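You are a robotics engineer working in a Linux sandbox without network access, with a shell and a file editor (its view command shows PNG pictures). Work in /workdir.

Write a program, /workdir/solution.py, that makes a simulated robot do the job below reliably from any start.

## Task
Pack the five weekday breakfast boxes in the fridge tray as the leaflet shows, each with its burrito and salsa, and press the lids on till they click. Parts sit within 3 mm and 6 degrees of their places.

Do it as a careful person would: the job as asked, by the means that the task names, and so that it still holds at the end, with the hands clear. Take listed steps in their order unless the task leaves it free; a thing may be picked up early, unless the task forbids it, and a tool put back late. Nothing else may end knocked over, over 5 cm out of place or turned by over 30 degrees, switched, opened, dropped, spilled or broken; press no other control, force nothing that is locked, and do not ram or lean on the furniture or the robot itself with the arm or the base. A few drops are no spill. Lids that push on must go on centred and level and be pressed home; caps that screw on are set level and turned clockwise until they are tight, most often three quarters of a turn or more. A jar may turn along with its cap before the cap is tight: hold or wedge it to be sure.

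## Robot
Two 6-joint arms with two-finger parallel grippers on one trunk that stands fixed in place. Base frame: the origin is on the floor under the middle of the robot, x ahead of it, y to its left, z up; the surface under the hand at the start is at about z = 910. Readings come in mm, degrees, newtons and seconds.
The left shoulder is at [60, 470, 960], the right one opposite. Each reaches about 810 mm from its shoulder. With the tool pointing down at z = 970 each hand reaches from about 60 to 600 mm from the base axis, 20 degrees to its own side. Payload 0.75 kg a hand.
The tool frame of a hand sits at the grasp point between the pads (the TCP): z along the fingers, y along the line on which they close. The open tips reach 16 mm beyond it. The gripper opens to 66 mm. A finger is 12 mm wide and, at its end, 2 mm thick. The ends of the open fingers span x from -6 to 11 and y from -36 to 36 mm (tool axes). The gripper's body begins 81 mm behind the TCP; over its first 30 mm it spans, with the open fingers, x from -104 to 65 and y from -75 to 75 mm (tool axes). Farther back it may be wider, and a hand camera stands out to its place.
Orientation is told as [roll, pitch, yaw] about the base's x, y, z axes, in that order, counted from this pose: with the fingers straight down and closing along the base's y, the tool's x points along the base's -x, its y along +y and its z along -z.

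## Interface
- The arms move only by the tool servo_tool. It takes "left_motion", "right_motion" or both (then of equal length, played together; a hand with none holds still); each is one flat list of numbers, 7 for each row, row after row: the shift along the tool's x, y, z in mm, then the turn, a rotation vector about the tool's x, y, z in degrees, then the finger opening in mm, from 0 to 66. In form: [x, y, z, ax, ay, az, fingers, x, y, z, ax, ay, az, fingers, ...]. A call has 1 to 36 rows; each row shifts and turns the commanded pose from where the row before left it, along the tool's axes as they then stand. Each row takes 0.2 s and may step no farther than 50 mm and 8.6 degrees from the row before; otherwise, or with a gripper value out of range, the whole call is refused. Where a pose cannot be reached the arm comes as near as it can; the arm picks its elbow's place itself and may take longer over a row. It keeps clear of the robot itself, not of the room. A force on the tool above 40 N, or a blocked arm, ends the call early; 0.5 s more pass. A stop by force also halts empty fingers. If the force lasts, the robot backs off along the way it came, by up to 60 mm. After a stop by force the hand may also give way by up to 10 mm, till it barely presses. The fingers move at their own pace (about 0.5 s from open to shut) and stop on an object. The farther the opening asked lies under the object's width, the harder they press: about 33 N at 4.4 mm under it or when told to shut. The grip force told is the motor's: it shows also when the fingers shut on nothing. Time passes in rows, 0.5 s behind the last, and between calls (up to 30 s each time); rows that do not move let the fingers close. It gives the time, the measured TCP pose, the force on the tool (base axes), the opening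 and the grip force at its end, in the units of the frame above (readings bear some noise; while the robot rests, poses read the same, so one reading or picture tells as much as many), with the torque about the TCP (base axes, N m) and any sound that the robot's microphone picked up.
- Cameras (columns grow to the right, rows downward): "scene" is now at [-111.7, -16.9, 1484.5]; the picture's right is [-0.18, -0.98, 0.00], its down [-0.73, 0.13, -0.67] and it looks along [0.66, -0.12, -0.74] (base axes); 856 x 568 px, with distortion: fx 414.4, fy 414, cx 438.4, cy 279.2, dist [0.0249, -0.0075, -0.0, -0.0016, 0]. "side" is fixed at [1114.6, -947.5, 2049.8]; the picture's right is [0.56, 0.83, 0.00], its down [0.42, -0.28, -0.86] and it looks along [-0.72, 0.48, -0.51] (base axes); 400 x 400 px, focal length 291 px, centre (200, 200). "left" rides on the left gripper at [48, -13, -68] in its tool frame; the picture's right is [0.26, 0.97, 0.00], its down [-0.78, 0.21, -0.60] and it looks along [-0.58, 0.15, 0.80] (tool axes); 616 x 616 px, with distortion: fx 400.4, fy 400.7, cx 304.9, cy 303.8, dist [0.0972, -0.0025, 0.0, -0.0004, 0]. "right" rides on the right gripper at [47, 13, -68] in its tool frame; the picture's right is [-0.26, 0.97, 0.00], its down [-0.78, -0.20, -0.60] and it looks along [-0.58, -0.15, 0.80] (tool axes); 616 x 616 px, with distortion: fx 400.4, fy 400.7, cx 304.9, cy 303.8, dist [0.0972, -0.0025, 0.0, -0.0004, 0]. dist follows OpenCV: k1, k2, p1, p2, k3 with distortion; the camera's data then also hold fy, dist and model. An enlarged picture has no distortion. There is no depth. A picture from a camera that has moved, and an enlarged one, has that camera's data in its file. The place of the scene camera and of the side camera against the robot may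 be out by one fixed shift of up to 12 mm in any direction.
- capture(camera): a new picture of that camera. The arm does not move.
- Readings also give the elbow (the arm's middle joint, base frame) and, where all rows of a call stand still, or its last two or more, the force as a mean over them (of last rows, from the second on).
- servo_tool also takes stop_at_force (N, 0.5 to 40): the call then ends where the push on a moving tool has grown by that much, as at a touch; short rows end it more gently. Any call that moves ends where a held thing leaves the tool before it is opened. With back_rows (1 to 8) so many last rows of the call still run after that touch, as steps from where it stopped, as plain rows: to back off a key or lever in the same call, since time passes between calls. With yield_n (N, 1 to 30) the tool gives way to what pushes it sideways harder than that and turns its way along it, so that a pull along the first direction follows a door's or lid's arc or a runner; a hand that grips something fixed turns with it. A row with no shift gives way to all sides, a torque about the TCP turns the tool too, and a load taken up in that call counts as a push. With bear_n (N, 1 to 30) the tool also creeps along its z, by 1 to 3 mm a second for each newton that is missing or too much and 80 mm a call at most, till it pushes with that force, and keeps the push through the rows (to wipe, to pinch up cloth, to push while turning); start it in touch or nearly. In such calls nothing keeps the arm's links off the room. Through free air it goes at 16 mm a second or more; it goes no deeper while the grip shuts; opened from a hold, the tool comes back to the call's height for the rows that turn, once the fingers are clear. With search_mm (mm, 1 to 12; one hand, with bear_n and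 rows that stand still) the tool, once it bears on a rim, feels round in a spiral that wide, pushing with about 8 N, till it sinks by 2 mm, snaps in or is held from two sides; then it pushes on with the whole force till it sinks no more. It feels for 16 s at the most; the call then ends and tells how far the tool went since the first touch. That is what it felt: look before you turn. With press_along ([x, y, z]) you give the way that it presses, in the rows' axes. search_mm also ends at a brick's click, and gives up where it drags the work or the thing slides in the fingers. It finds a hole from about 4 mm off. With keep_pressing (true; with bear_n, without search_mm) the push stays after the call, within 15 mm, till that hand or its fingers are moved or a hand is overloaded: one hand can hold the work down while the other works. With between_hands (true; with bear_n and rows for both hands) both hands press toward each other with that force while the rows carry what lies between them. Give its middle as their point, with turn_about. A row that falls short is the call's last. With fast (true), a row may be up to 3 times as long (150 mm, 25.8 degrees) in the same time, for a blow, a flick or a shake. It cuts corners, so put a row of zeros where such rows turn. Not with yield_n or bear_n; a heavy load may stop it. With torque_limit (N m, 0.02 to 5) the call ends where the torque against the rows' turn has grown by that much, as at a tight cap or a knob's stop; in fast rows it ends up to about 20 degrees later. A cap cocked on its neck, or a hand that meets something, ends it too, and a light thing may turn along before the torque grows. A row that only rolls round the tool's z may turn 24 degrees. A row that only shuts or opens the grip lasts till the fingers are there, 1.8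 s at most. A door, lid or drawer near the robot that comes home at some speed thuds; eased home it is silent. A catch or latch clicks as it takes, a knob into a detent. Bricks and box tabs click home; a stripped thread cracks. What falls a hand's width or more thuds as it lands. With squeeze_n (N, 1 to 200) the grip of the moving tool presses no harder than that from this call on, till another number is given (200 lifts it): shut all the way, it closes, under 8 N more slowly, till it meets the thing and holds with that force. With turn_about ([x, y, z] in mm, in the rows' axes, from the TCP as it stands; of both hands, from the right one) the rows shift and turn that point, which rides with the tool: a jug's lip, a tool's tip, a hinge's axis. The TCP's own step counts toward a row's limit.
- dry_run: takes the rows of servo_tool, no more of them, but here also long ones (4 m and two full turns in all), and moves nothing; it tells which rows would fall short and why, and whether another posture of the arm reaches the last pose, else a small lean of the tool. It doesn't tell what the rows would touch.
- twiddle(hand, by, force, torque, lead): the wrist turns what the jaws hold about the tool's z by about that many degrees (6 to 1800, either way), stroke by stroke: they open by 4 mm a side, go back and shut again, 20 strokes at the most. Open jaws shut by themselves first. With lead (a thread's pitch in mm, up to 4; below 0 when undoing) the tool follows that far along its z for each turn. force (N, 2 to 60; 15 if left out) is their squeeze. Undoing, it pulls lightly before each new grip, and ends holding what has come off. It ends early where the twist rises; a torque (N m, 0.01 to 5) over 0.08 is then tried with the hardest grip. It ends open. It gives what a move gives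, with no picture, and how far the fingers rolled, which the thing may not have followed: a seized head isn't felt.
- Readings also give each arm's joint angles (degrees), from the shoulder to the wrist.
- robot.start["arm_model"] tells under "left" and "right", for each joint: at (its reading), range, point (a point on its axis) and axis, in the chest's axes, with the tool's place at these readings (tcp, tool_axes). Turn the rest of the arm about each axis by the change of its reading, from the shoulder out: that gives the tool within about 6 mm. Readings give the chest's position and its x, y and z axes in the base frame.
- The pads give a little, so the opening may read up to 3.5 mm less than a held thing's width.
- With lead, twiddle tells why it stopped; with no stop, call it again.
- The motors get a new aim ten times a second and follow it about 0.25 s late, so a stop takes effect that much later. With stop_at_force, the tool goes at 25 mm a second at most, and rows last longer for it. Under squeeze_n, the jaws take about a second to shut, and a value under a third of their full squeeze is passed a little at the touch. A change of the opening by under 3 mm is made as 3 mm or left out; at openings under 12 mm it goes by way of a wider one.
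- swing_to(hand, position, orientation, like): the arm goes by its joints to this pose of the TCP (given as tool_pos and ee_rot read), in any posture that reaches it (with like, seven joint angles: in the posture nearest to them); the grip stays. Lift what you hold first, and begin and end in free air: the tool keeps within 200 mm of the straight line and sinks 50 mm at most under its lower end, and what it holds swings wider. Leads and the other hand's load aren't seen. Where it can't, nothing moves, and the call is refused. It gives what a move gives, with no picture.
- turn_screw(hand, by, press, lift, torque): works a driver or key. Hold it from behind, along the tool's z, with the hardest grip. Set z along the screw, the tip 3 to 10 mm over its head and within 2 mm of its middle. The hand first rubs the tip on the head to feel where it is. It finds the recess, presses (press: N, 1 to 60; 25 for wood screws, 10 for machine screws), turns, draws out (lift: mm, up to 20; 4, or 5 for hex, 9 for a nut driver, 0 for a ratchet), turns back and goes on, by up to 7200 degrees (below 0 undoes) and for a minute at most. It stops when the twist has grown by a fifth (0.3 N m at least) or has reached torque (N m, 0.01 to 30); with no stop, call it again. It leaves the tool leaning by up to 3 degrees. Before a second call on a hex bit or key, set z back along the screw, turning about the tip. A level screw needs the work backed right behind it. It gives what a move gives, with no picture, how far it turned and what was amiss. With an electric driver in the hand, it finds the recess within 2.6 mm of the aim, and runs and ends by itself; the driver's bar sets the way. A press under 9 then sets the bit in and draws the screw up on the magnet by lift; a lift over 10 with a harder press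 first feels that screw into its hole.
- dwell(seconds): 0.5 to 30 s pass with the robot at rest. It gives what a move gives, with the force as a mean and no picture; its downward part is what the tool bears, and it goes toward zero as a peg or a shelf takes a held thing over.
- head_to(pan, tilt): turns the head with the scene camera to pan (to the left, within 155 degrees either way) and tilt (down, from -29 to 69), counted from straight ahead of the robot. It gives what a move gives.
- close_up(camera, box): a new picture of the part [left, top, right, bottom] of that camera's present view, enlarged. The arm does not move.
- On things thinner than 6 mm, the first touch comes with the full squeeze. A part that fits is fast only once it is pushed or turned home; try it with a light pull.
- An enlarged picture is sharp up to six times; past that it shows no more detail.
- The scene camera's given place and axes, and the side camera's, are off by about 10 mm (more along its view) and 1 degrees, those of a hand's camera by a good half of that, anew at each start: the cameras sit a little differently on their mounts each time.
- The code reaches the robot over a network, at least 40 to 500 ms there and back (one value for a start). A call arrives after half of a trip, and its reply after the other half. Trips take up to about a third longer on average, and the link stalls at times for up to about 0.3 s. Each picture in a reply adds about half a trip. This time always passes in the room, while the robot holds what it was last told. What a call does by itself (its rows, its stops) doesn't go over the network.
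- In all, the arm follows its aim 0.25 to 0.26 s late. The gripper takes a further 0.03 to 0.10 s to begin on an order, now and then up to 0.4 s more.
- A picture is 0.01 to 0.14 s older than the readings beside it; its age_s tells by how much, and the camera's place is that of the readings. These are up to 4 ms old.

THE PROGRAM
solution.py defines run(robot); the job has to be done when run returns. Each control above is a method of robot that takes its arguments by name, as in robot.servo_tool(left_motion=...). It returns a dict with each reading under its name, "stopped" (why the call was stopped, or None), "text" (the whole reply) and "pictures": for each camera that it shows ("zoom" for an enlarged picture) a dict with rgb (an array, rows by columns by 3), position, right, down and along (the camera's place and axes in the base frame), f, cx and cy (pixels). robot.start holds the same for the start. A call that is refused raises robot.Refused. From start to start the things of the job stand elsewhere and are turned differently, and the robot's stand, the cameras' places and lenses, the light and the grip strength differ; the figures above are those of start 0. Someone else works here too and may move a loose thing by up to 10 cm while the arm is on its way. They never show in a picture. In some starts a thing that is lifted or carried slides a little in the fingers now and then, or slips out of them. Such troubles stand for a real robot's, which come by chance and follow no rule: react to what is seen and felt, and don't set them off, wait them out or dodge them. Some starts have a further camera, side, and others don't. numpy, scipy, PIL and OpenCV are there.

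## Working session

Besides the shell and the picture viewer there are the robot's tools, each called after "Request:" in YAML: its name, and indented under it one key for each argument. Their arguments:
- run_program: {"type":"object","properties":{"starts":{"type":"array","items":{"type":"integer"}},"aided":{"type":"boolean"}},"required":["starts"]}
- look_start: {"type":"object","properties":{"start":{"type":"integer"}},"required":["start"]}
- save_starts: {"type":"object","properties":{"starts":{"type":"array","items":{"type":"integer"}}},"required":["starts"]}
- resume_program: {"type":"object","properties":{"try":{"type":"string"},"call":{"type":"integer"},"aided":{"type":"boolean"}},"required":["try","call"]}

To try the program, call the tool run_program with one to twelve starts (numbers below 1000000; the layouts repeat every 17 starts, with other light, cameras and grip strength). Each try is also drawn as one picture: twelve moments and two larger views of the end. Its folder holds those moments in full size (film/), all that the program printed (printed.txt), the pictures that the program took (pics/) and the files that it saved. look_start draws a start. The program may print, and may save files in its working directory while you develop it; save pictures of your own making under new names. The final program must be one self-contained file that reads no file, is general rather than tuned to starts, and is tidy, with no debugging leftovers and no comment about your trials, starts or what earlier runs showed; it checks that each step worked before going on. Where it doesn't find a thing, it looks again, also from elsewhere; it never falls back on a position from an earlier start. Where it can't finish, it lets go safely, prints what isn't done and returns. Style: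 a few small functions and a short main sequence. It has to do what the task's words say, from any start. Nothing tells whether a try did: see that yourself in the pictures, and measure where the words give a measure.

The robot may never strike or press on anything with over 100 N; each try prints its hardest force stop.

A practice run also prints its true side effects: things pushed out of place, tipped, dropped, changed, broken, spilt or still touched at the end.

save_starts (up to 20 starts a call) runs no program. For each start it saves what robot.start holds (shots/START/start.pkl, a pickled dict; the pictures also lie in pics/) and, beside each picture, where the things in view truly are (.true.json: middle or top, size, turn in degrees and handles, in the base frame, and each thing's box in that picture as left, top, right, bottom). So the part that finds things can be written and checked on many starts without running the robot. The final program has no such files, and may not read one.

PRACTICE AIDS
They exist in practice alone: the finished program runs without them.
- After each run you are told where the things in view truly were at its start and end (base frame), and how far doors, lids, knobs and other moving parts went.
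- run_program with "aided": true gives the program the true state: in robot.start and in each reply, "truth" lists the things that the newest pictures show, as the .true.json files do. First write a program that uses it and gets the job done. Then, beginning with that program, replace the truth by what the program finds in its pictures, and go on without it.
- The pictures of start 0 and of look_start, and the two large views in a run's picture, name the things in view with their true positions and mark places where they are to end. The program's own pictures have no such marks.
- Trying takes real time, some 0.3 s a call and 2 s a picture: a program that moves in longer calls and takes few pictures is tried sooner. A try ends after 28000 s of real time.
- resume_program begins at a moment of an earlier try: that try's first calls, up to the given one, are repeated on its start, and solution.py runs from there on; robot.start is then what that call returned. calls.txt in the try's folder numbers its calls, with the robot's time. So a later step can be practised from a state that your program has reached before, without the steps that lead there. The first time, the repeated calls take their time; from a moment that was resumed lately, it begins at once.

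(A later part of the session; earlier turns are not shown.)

```bash
cd /workdir && ls && wc -l p/*.py
```

```text
build.sh
exp
p
pics
runs
shots
solution.py
src
start0
v
  126 p/a_kin.py
   85 p/b_model.py
  143 p/c_view.py
  156 p/d_world.py
  172 p/e_find.py
  227 p/f_plan.py
  236 p/g_move.py
   63 p/h_look.py
  329 p/i_job.py
 1537 total
```

```bash
cd /workdir && cat p/a_kin.py p/b_model.py
```

```text
"""Packs five breakfast boxes into the fridge tray: boxes, burritos, salsas, then the lids.

The hand cameras find every part and, in the same filter, calibrate the arms. A planner picks
grasps and hand-over places within reach, and every move is checked in a picture afterwards.
Lengths are in mm and angles in degrees. A part's frame lies in the middle of its underside,
with x along its length (in a box: toward the burrito's compartment) and z up.
"""
from functools import cache
from itertools import product

import cv2
import numpy as np
from scipy.spatial.transform import Rotation

# The leaflet, Monday to Friday.
DAYS = ['MON', 'TUE', 'WED', 'THU', 'FRI']
LEAFLET = {'box': ['red', 'orange', 'yellow', 'green', 'blue'],
           'burrito': ['red', 'green', 'red', 'green', 'red'],
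           'cup': ['red', 'red', 'green', 'green', 'red'],
           'lid': ['clear'] * 5}

TABLE = 910.0
SIDE = {'left': 1, 'right': -1}
inv = np.linalg.inv
norm = np.linalg.norm


# ---------------------------------------------------------------- poses and kinematics

def turn(axis, angle):
    """Rotation matrices about axis 0, 1 or 2, for one angle or an array of them."""
    c, s = np.cos(np.radians(angle)), np.sin(np.radians(angle))
    R = np.zeros(np.shape(angle) + (3, 3))
    i, j = (axis + 1) % 3, (axis + 2) % 3
    R[..., axis, axis], R[..., i, i], R[..., j, j], R[..., j, i], R[..., i, j] = 1, c, c, s, -s
    return R


def pose(position, R=np.eye(3)):
    T = np.zeros(np.broadcast_shapes(np.shape(position)[:-1], R.shape[:-2]) + (4, 4))
    T[..., :3, :3], T[..., :3, 3], T[..., 3, 3] = R, position, 1
    return T


def twist(v):
    return pose(v[:3], cv2.Rodrigues(np.radians(v[3:]))[0])


def untwist(T):
    return np.r_[T[:3, 3], Rotation.from_matrix(T[:3, :3]).as_rotvec(degrees=True)]


def apply(T, points):
    return points @ np.swapaxes(T[..., :3, :3], -1, -2) + T[..., None, :3, 3]


def raised(T, height):
    return pose([0, 0, height]) @ T


def heading(T):
    return np.degrees(np.arctan2(T[1, 0], T[0, 0]))


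def wrap(angle, period=360):
    return (angle + period / 2) % period - period / 2


DOWN = np.diag([-1.0, 1.0, -1.0])
FLANGE = turn(1, -90) @ DOWN
UPPER_ARM, FOREARM, HAND = np.array([60.0, 0, 300]), 300.0, 199.7


def shoulder(hand):
    return np.array([60.0, 470 * SIDE[hand], 960])


def chain(hand, q):
    """The tool's pose at joint angles q, with the joints' axes and points on them."""
    s = SIDE[hand]
    links = [(2, -s, 0, np.zeros(3)), (1, 1, 0, UPPER_ARM), (1, 1, -90, [FOREARM, 0, 0]),
             (0, -s, 0, np.zeros(3)), (1, 1, 0, np.zeros(3)), (0, -s, 0, [HAND, 0, 0])]
    R, p, axes, points = np.eye(3), shoulder(hand), [], []
    for angle, (axis, sense, zero, link) in zip(q, links):
        axes.append(sense * R[:, axis])
        points.append(p)
        R = R @ turn(axis, sense * angle + zero)
        p = p + R @ link
    return pose(p, R @ FLANGE), np.array(axes), np.array(points)


def forward(hand, q):
    return chain(hand, q)[0]


def wrist(hand, T):
    return T[..., :3, 3] - HAND * T[..., :3, 2] - shoulder(hand)


def inverse(hand, T):
    """Joint angles (elbow up) for one pose or many; out of reach, the arm is stretched."""
    s, w, upper = SIDE[hand], wrist(hand, T), norm(UPPER_ARM)
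    d = np.minimum(norm(w, axis=-1), upper + FOREARM - 0.01)
    azimuth = np.degrees(np.arctan2(w[..., 1], w[..., 0]))
    rise = np.degrees(np.arctan2(w[..., 2], np.hypot(w[..., 0], w[..., 1])))
    a = np.degrees(np.arccos((upper ** 2 + d ** 2 - FOREARM ** 2) / (2 * upper * d)))
    b = np.degrees(np.arccos((FOREARM ** 2 + d ** 2 - upper ** 2) / (2 * FOREARM * d)))
    lift = np.degrees(np.arctan2(UPPER_ARM[2], UPPER_ARM[0])) - rise - a
    M = np.swapaxes(turn(2, azimuth) @ turn(1, b - rise), -1, -2) @ T[..., :3, :3] @ FLANGE.T
    angles = np.degrees([-s * np.arctan2(M[..., 1, 0], -M[..., 2, 0]), np.arccos(M[..., 0, 0].clip(-1, 1)),
                         -s * np.arctan2(M[..., 0, 1], M[..., 0, 2])])
    return np.stack([-s * azimuth, lift, b - rise + 90 - lift, *angles], -1)


def attitude(yaw, tilt, roll=0):
    """A tool pointing down, its camera toward yaw, and its tip tilted that way too."""
    return turn(2, yaw) @ turn(0, roll) @ turn(1, -np.asarray(tilt)) @ np.diag([1.0, -1, -1])


def joints(reply, hand):
    """The joint readings, averaged with those that the tool's reading implies."""
    q = np.delete(reply[hand + '_joint angles'], 2)
    R = Rotation.from_euler('xyz', reply[hand + '_ee_rot'], degrees=True).as_matrix() @ DOWN
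    return q + wrap(inverse(hand, pose(reply[hand + '_tool_pos'], R)) - q).clip(-0.1, 0.1) / 2


# ---------------------------------------------------------------- the parts and their edges

# Weights of red, green and blue that make a part stand out from its surroundings.
HUES = {'red': (1, -.5, -.5), 'orange': (1, -.1, -.9), 'yellow': (.55, .45, -1), 'green': (-.7, 1.4, -.7),
        'blue': (-.8, -.2, 1), 'clear': (-4, 0, 4), 'bright': (1, 1, 1), 'dark': (-.3, -.3, -.3)}
# Half length, half width and height.
SIZE = {'tray': (103.5, 215, 15), 'box': (83, 29, 32), 'burrito': (51, 20.6, 42.3), 'cup': (21.3, 21.3, 40),
        'lid': (86.5, 32.5, 28)}
# Outlines: a core's half length and width, and how far the wall stands out from it at each height.
OUTLINE = {'box': ((77, 23), [(3.1, 0), (5.95, 31)]),
           'cup': ((0, 0), [(21.2, 35), (21.3, 39.8)]),
           'lid': ((77, 23), [(8.5, 0), (9.55, 9), (5.45, 26.9)])}
PITCH, LABELS, DIVIDER, BAND = 86.0, (-99.5, -78.4), -31.0, 16.7


def line(start, end, inward, hue, count):
    """Edge samples: rows of point, direction, the side where the hue is stronger, and the hue."""
    start, end = np.array(start, float), np.array(end, float)
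    points = start + (np.arange(count)[:, None] + .5) / count * (end - start)
    return np.hstack([points, np.tile([*(end - start), *inward, *HUES[hue]], (count, 1))])


def finger_edges(opening):
    edges = []
    for s in (1, -1):
        a, b, c, d, e = [(x, s * (opening / 2 + y), z) for x, y, z in [
            (7.4, -.17, 16.2), (-2.3, -.17, 16.2), (7.4, 2.3, 16.2), (13.8, 15.5, -15), (-22.5, 5.5, -40)]]
        edges += [line(a, b, (0, s, 0), 'dark', 6), line(c, d, (-1, 0, 0), 'dark', 16),
                  line(b, e, (0, s, 0), 'dark', 20)]
    return np.vstack(edges)


def tray_edges(eye):
    edges = [line((101.9, -212, 15), (101.9, 212, 15), (-1, 0, 0), 'dark', 40)]
    edges += [line((-100, s * 214.8, 15), (100, s * 214.8, 15), (0, -s, 0), 'dark', 20)
              for s in (1, -1) if s * eye[1] < 214]
    for day, hue in enumerate(LEAFLET['box']):
        y = (2 - day) * PITCH
        edges.append(line((93.6, y - 28, 15), (93.6, y + 28, 15), (1, 0, 0), 'bright', 8))
        for s, x in zip((1, -1), LABELS):
            edges += [line((x, y - 27, 15.5), (x, y + 27, 15.5), (s, 0, 0), hue, 12),
                      line((-97, y + s * 29.07, 15.5), (-81, y + s * 29.07, 15.5), (0, -s, 0), hue, 6),
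                      line((-71, y + s * 31, 15), (89, y + s * 31, 15), (0, s, 0), 'bright', 16)]
    return np.vstack(edges)


def outline_edges(kind, hue, eye):
    """The silhouette of a box, cup or lid, as seen from the point eye of its own frame."""
    (length, width), profile = OUTLINE[kind]
    if length:
        sides = [(x, s * width, 0, s) for s in (1, -1) for x in np.linspace(-length, length, 32)]
        ends = [(s * length, y, s, 0) for s in (1, -1) for y in np.linspace(-width, width, 16)]
        core, out = np.hsplit(np.array(sides + ends), 2)
    else:
        out = turn(2, np.arange(0, 360, 7.5))[:, :2, 0]
        core = 0 * out
    offset, height = np.array(profile).T
    spread = (((core - eye[:2]) * out).sum(1)[:, None] + offset) / np.maximum(eye[2] - height, 1)
    ring, zero = spread.argmax(1), 0 * out[:, 0]
    return np.c_[core + offset[ring, None] * out, height[ring], out[:, 1], -out[:, 0], zero, -out, zero,
                 np.tile(HUES[hue], (len(out), 1))]


def burrito_edges(hue, eye):
    """The outline of the tape round a burrito, whose section is a well-rounded square."""
    a = np.radians(np.arange(-178, 180, 4))
    radius = (abs(np.sin(a)) ** 2.73 + abs(np.cos(a)) ** 2.73) ** (-1 / 2.73)
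    y, z = 20.6 * radius * np.sin(a), 21.2 + 21.1 * radius * np.cos(a)
    spread = (y - eye[1]) / np.maximum(eye[2] - z, 1)
    first, last = spread.argmin(), spread.argmax()
    sides = [line((-15, y[i], z[i]), (15, y[i], z[i]), (0, -y[i], 21 - z[i]), hue, 14) for i in (first, last)]
    return np.vstack(sides + [[s * BAND, y[i], z[i], 0, y[i + 1] - y[i - 1], z[i + 1] - z[i - 1], -s, 0, 0, *HUES[hue]]
                              for s in (1, -1) for i in range(first + 4, last - 3, 2)])


def part_edges(kind, hue, eye):
    if kind == 'tray':
        return tray_edges(eye)
    if kind == 'burrito':
        return burrito_edges(hue, eye)
    divider = [line((DIVIDER + s * 1.55, -22, 27.7), (DIVIDER + s * 1.55, 22, 27.7), (-s, 0, 0), 'bright', 10)
               for s in (1, -1) if kind == 'box' and s * (eye[0] - DIVIDER) < 10]
    return np.vstack([outline_edges(kind, hue, eye)] + divider)
```

```bash
cd /workdir && cat p/c_view.py p/d_world.py
```

```text
# ---------------------------------------------------------------- measuring in a picture

def sample(image, uv, method=cv2.INTER_LINEAR):
    uv = uv.astype(np.float32)
    return cv2.remap(image, uv[..., 0], uv[..., 1], method)


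class View:
    """A picture from a hand camera, with the arm's readings beside it."""

    def __init__(self, shot, reply, hand):
        self.lens = shot['pictures'][hand]
        self.hand, self.q, self.opening = hand, joints(reply, hand), reply[hand + '_opening']
        self.rgb = cv2.GaussianBlur(self.lens['rgb'].astype(np.float32), (0, 0), 0.7)
        self.free = np.pad(np.ones(np.subtract(self.rgb.shape[:2], 12), np.uint8), 6)
        self.slopes = {}

    def project(self, points):
        """Pixels of points in the camera's frame; those beside or behind it land far outside."""
        lens, (k1, k2, p1, p2, k3) = self.lens, self.lens['dist']
        depth = np.maximum(points[..., 2], norm(points[..., :2], axis=-1) / 3 + 1e-6)
        x, y = points[..., 0] / depth, points[..., 1] / depth
        r = np.minimum(x * x + y * y, 1.5)
        radial = 1 + r * (k1 + r * (k2 + r * k3))
        return np.stack([lens['f'] * (x * radial + 2 * p1 * x * y + p2 * (r + 2 * x * x)) + lens['cx'],
                         lens['fy'] * (y * radial + 2 * p2 * x * y + p1 * (r + 2 * y * y)) + lens['cy']], -1)

    def hide(self, mask, points, margin):
        """Clears the convex hull of points in the camera's frame from a mask."""
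        hull = cv2.convexHull(self.project(points).round().astype(np.int32))
        cv2.fillConvexPoly(mask, hull, 0)
        cv2.polylines(mask, [hull], True, 0, 2 * margin + 1)

    def hide_fingers(self, tool):
        blade = [(7.4, -.2, 16.2), (-2.3, -.2, 16.2), (7.4, 2.3, 16.2), (18, 24, -35), (-22.5, 5.5, -40),
                 (-36, 7, -70), (-20, 30, -60)]
        root = [(x, y, z) for x, z in ((15, -27), (18, -60), (-20, -60)) for y in (8, 50)]
        for corners, s in product((blade, root), (1, -1)):
            self.hide(self.free, apply(tool, np.add(corners, [0, self.opening / 2, 0]) * [1, s, 1]), 7)
        self.slopes = {}

    def slope(self, blur):
        """The colour gradients along columns and rows, relative to the brightness."""
        if blur not in self.slopes:
            weight = cv2.GaussianBlur(self.free.astype(np.float32), (0, 0), blur)[..., None] + 1e-6
            smooth = cv2.GaussianBlur(self.rgb * self.free[..., None], (0, 0), blur) / weight
            scale = blur / 8 * self.free[..., None] / (smooth.mean(2, keepdims=True) + 15)
            self.slopes[blur] = [cv2.Sobel(smooth, -1, *order) * scale for order in ((1, 0), (0, 1))]
        return self.slopes[blur]

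    def trace(self, edges, T):
        """Where edge samples lie in the picture, their outward normals, and how a twist moves them."""
        points = edges[:, :3]
        steps = [edges[:, 3:6] / norm(edges[:, 3:6], axis=1)[:, None], edges[:, 6:9]]
        steps += [0 * points + e for e in np.eye(3)] + [np.radians(np.cross(e, points)) for e in np.eye(3)]
        uv = self.project(apply(T, points))
        moves = (self.project(apply(T, points + 0.01 * np.array(steps))) - uv) / 0.01
        normal = moves[0][:, ::-1] * [1, -1] / (norm(moves[0], axis=1)[:, None] + 1e-9)
        normal *= -np.sign((normal * moves[1]).sum(1))[:, None]
        return uv, normal, moves[2:].transpose(1, 2, 0)

    def shows(self, uv):
        column, row = uv.round().clip(0, len(self.free) - 1).astype(int).T
        return self.free[row, column] > 0

    def contrast(self, uv, normal, hues, reach):
        """How much each hue falls off outward, at each pixel within reach along the normals."""
        across = uv[:, None] + np.arange(-reach - 1, reach + 2)[:, None] * normal[:, None]
        along = normal[:, None, ::-1] * [1, -1]
        strip = sum(sample(self.rgb, across + k * along) for k in (-5, -3, -1, 1, 3, 5)) / 6
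        level = (strip * hues[:, None]).sum(2)
        return (level[:, :-2] - level[:, 2:]) / (strip.mean((1, 2))[:, None] + 15)

    def nearest_edges(self, uv, normal, hues, reach):
        """The shift along each normal to the likeliest edge; NaN where there is none."""
        c = self.contrast(uv, normal, hues, reach)
        left, middle, right = c[:, :-2], c[:, 1:-1], c[:, 2:]
        shifts = np.arange(1 - reach, reach)
        merit = middle * ((middle >= left) & (middle > right) & (middle > .05)) * np.exp(-(shifts / reach) ** 2)
        at = np.arange(len(c)), merit.argmax(1)
        fine = (left[at] - right[at]) / np.minimum(left[at] - 2 * middle[at] + right[at], -1e-6) / 2
        shift = shifts[at[1]] + fine.clip(-.5, .5)
        return np.where((merit[at] > 0) & self.shows(uv + shift[:, None] * normal), shift, np.nan)


def search_edges(view, edges, T, spread):
    """The twist, drawn from the covariance spread, that lays the edges best on the picture."""
    uv, normal, motion = view.trace(edges, T)
    near = np.flatnonzero((abs(uv - 308) < 340).all(1))
    near = near[::len(near) // 100 + 1]
    best, root = np.zeros(6), np.linalg.cholesky(spread)
    if len(near) == 0:
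        return best
    uv, normal, motion, hues = uv[near], normal[near], motion[near], edges[near, 9:]
    pixels = np.median(norm(motion @ root, axis=(1, 2)))
    for blur, scale in ((5, 1.4), (3, .45), (2, .15)):
        if pixels * scale < blur / 2:
            continue
        draws = best + scale * np.random.default_rng(0).normal(size=(3000, 6)) @ root.T
        draws[0] = best
        at = uv + np.einsum('nij,dj->dni', motion, draws, optimize=True)
        fall = -sum(np.einsum('dnc,nc->dn', sample(slope, at, cv2.INTER_NEAREST), hues * normal[:, [i]])
                    for i, slope in enumerate(view.slope(blur)))
        score = fall.clip(0, .12).mean(1) - 3e-4 * (np.linalg.solve(root, draws.T) ** 2).sum(0)
        best = draws[score.argmax()]
    return best


class Fit:
    """A pose fitted to a picture: T in the camera's frame, and how well the picture supports it."""

    def __init__(self, view, model, T, spread):
        """model(T) gives the edges that can be seen at a pose; spread is the covariance about T."""
        prior, stiffness = T, np.pad(inv(spread), (0, 1)) + np.diag([0] * 6 + [4])
        self.T, self.seen, self.match = T @ twist(search_edges(view, model(T), T, spread)), 0, 0
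        for reach in (8, 5, 4):
            edges = model(self.T)
            uv, normal, motion = view.trace(edges, self.T)
            keep = view.shows(uv)
            self.seen = keep.sum()
            if self.seen < 10:
                self.match = 0
                return
            shift = view.nearest_edges(uv[keep], normal[keep], edges[keep, 9:], reach)
            found, shift = np.isfinite(shift), np.nan_to_num(shift)
            # The last column lets all edges swell or shrink a little, as blur makes them do.
            A = np.c_[np.einsum('ni,nij->nj', normal[keep], motion[keep]), np.ones(self.seen)]
            offset, step = np.r_[untwist(inv(prior) @ self.T), 0], np.zeros(7)
            for scale in (reach / 2, reach / 4, reach / 4, reach / 5):
                weight = 2 * found / (1 + ((shift - A @ step) / scale) ** 2) ** 2
                step = np.linalg.solve(A.T * weight @ A + stiffness, A.T * weight @ shift - stiffness @ offset)
            self.T = self.T @ twist(step[:6])
        residual = shift - A @ step
        self.edges, self.good = edges[keep], found & (abs(residual) < 1.5)
        self.match, self.share = self.good.mean(), self.seen / len(edges)
        ends = self.good[abs(self.edges[:, 6]) == 1]
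        if len(ends) >= 8 and ends.mean() < .3:     # long sides alone also fit a part that has slid along them
            self.match = min(self.match, .35)
        H = A.T * weight @ A
        self.information = H[:6, :6] - np.outer(H[:6, 6], H[6, :6]) / (H[6, 6] + 4)
        self.pull = A[:, :6].T * weight @ residual


# ---------------------------------------------------------------- what is known of arms and parts

MOUNT = {hand: pose([47.5, -12.6 * s, -67.9], Rotation.from_matrix(
    [[.2558 * s, -.776, -.5766], [.9667, .2053 * s, .1527 * s], [0, -.5965, .8026]]).as_matrix())
    for hand, s in SIDE.items()}
# An arm's errors, as standard deviations: of its joint readings, of its shoulder's place, of its
# camera's mount, and a passing error of its tool.
ARM_DOUBT = np.array([[1, .4, .5, 3, 2, 2], [4, 3, 1.5, .25, .25, .01], [4, 4, 4, .4, .4, .4],
                      [.5, .5, .5, .12, .12, .12]])
MODEL_DOUBT = np.array([.2, .2, .5, .25, .25, .1])


def resting(shift, yaw):
    """The doubt about a part that stands on something."""
    return np.array([shift, shift, .3, .2, .2, yaw])


class Part:
    def __init__(self, kind, hue, index):
        self.kind, self.hue, self.index = kind, hue, index
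        self.base = None      # its pose when last set: in the room, or in the tool of the hand that holds it
        self.hand = None
        self.day = None       # the day whose place it fills
        self.tries = 0        # how often it was set in its place, or sought, in vain

    def __str__(self):
        return f'{self.hue} {self.kind}'


class World:
    """A Kalman filter over the errors of both arms and the poses of all parts."""

    def __init__(self):
        names = [('tray', 'grey')] + [(kind, hue) for kind, hues in LEAFLET.items() for hue in hues]
        self.parts = [Part(kind, hue, 48 + 6 * i + np.arange(6)) for i, (kind, hue) in enumerate(names)]
        self.tray = self.parts[0]
        self.arm = dict(zip(SIDE, np.arange(48).reshape(2, 4, 6)))
        self.x = np.zeros(48 + 6 * len(names))
        self.P = np.diag(np.r_[ARM_DOUBT.flat, ARM_DOUBT.flat, np.ones(6 * len(names))] ** 2)
        self.last_q = {hand: np.zeros(6) for hand in SIDE}
        self.leaflet = (-260, 260)
        self.clicks = 0

    def known(self):
        return [part for part in self.parts if part.base is not None]

    def standing(self):
        return [part for part in self.known() if part.hand is None]

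    def filled(self, kind, day):
        return next((part for part in self.parts if (part.kind, part.day) == (kind, day)), None)

    def put(self, part, T, doubt, hand=None):
        part.base, part.hand = T, hand
        self.x[part.index] = self.P[part.index] = self.P[:, part.index] = 0
        self.loosen(part, doubt)

    def loosen(self, part, doubt):
        """Allows for a move of the part: doubt is per axis, or a root of the covariance."""
        root = np.diag(doubt) if np.ndim(doubt) == 1 else doubt
        self.P[np.ix_(part.index, part.index)] += root @ root.T

    def pose(self, part):
        return part.base @ twist(self.x[part.index])

    def errors(self, hand):
        offsets, foot, _, passing = self.x[self.arm[hand]]
        return offsets, pose(shoulder(hand)) @ twist(foot) @ pose(-shoulder(hand)), twist(passing)

    def tool(self, hand, q):
        """Where the tool truly is when the joints read q."""
        offsets, foot, passing = self.errors(hand)
        return foot @ forward(hand, q + offsets) @ passing

    def aim(self, hand, T):
        """What the joints read when the tool truly is at T."""
        offsets, foot, passing = self.errors(hand)
        return wrap(inverse(hand, inv(foot) @ T @ inv(passing)) - offsets)

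    def wrist(self, hand, T):
        return wrist(hand, inv(self.errors(hand)[1]) @ T)

    def mount(self, hand):
        return MOUNT[hand] @ twist(self.x[self.arm[hand][2]])

    def camera(self, view):
        return self.tool(view.hand, view.q) @ self.mount(view.hand)

    def relative(self, view, part):
        """The pose of a part (None: the tool) in the camera's frame."""
        if part is None:
            return inv(self.mount(view.hand))
        return inv(self.mount(view.hand) if part.hand else self.camera(view)) @ self.pose(part)

    def jacobian(self, view, part):
        back, J = inv(self.relative(view, part)), np.zeros((6, len(self.x)))
        for i in np.r_[self.arm[view.hand].flat, part.index if part else []].astype(int):
            self.x[i] += 1e-3
            D = back @ self.relative(view, part) * 1e3
            self.x[i] -= 1e-3
            J[:, i] = *D[:3, 3], *np.degrees([D[2, 1], D[0, 2], D[1, 0]])
        return J

    def arrive(self, view):
        """Lets the tool's passing error fade with the way that the arm has come."""
        passing = self.arm[view.hand][3]
        keep = np.exp(-norm(view.q - self.last_q[view.hand]) / 40)
        self.x[passing] *= keep
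        self.P[passing] *= keep
        self.P[:, passing] *= keep
        self.P[passing, passing] += (1 - keep ** 2) * ARM_DOUBT[3] ** 2
        self.last_q[view.hand] = view.q

    def unhidden(self, view, part, edges, T):
        """Leaves out the edges that other parts hide."""
        points, keep = apply(T, edges[:, :3]), np.ones(len(edges), bool)
        if part.kind == 'box' and part.hand is None and self.pose(part)[2, 3] > TABLE + 3:
            keep = edges[:, 2] > 0
        for other in self.known():
            if other in (part, self.tray) or other.hand not in (None, view.hand):
                continue
            back = inv(self.relative(view, other))
            eye, ends = back[:3, 3], apply(back, points)
            high = np.add(SIZE[other.kind], [1, 1, 0])
            bounds = (np.array([high * [-1, -1, 0], high])[:, None] - eye) / (ends - eye + 1e-9)
            enter, leave = bounds.min(0).max(1), bounds.max(0).min(1)
            keep &= (enter > leave) | (enter > 1) | (leave < 0)
        return edges[keep]

    def spread(self, view, part):
        """The covariance of the part's pose as this camera sees it."""
        J = self.jacobian(view, part)
        return J @ self.P @ J.T

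    def fit(self, view, part):
        def model(T):
            if part is None:
                return finger_edges(view.opening)
            edges = part_edges(part.kind, part.hue, inv(T)[:3, 3])
            if part.kind == 'lid' and part.hand:      # it gives in the grip
                edges[:, 1] *= min(view.opening / 57.2, 1)
            return self.unhidden(view, part, edges, T)
        return Fit(view, model, self.relative(view, part), self.spread(view, part) + np.diag(MODEL_DOUBT ** 2))

    def absorb(self, view, part, fit):
        soften = inv(np.eye(6) + fit.information * MODEL_DOUBT ** 2)
        information, start = soften @ fit.information, self.x.copy()
        for _ in range(2):
            J = self.jacobian(view, part)
            surprise = untwist(inv(self.relative(view, part)) @ fit.T) + J @ (self.x - start)
            gain = self.P @ J.T @ inv(np.eye(6) + information @ J @ self.P @ J.T)
            self.x = start + gain @ (information @ surprise + soften @ fit.pull)
        self.P = self.P - gain @ information @ J @ self.P
        self.P = (self.P + self.P.T) / 2
```

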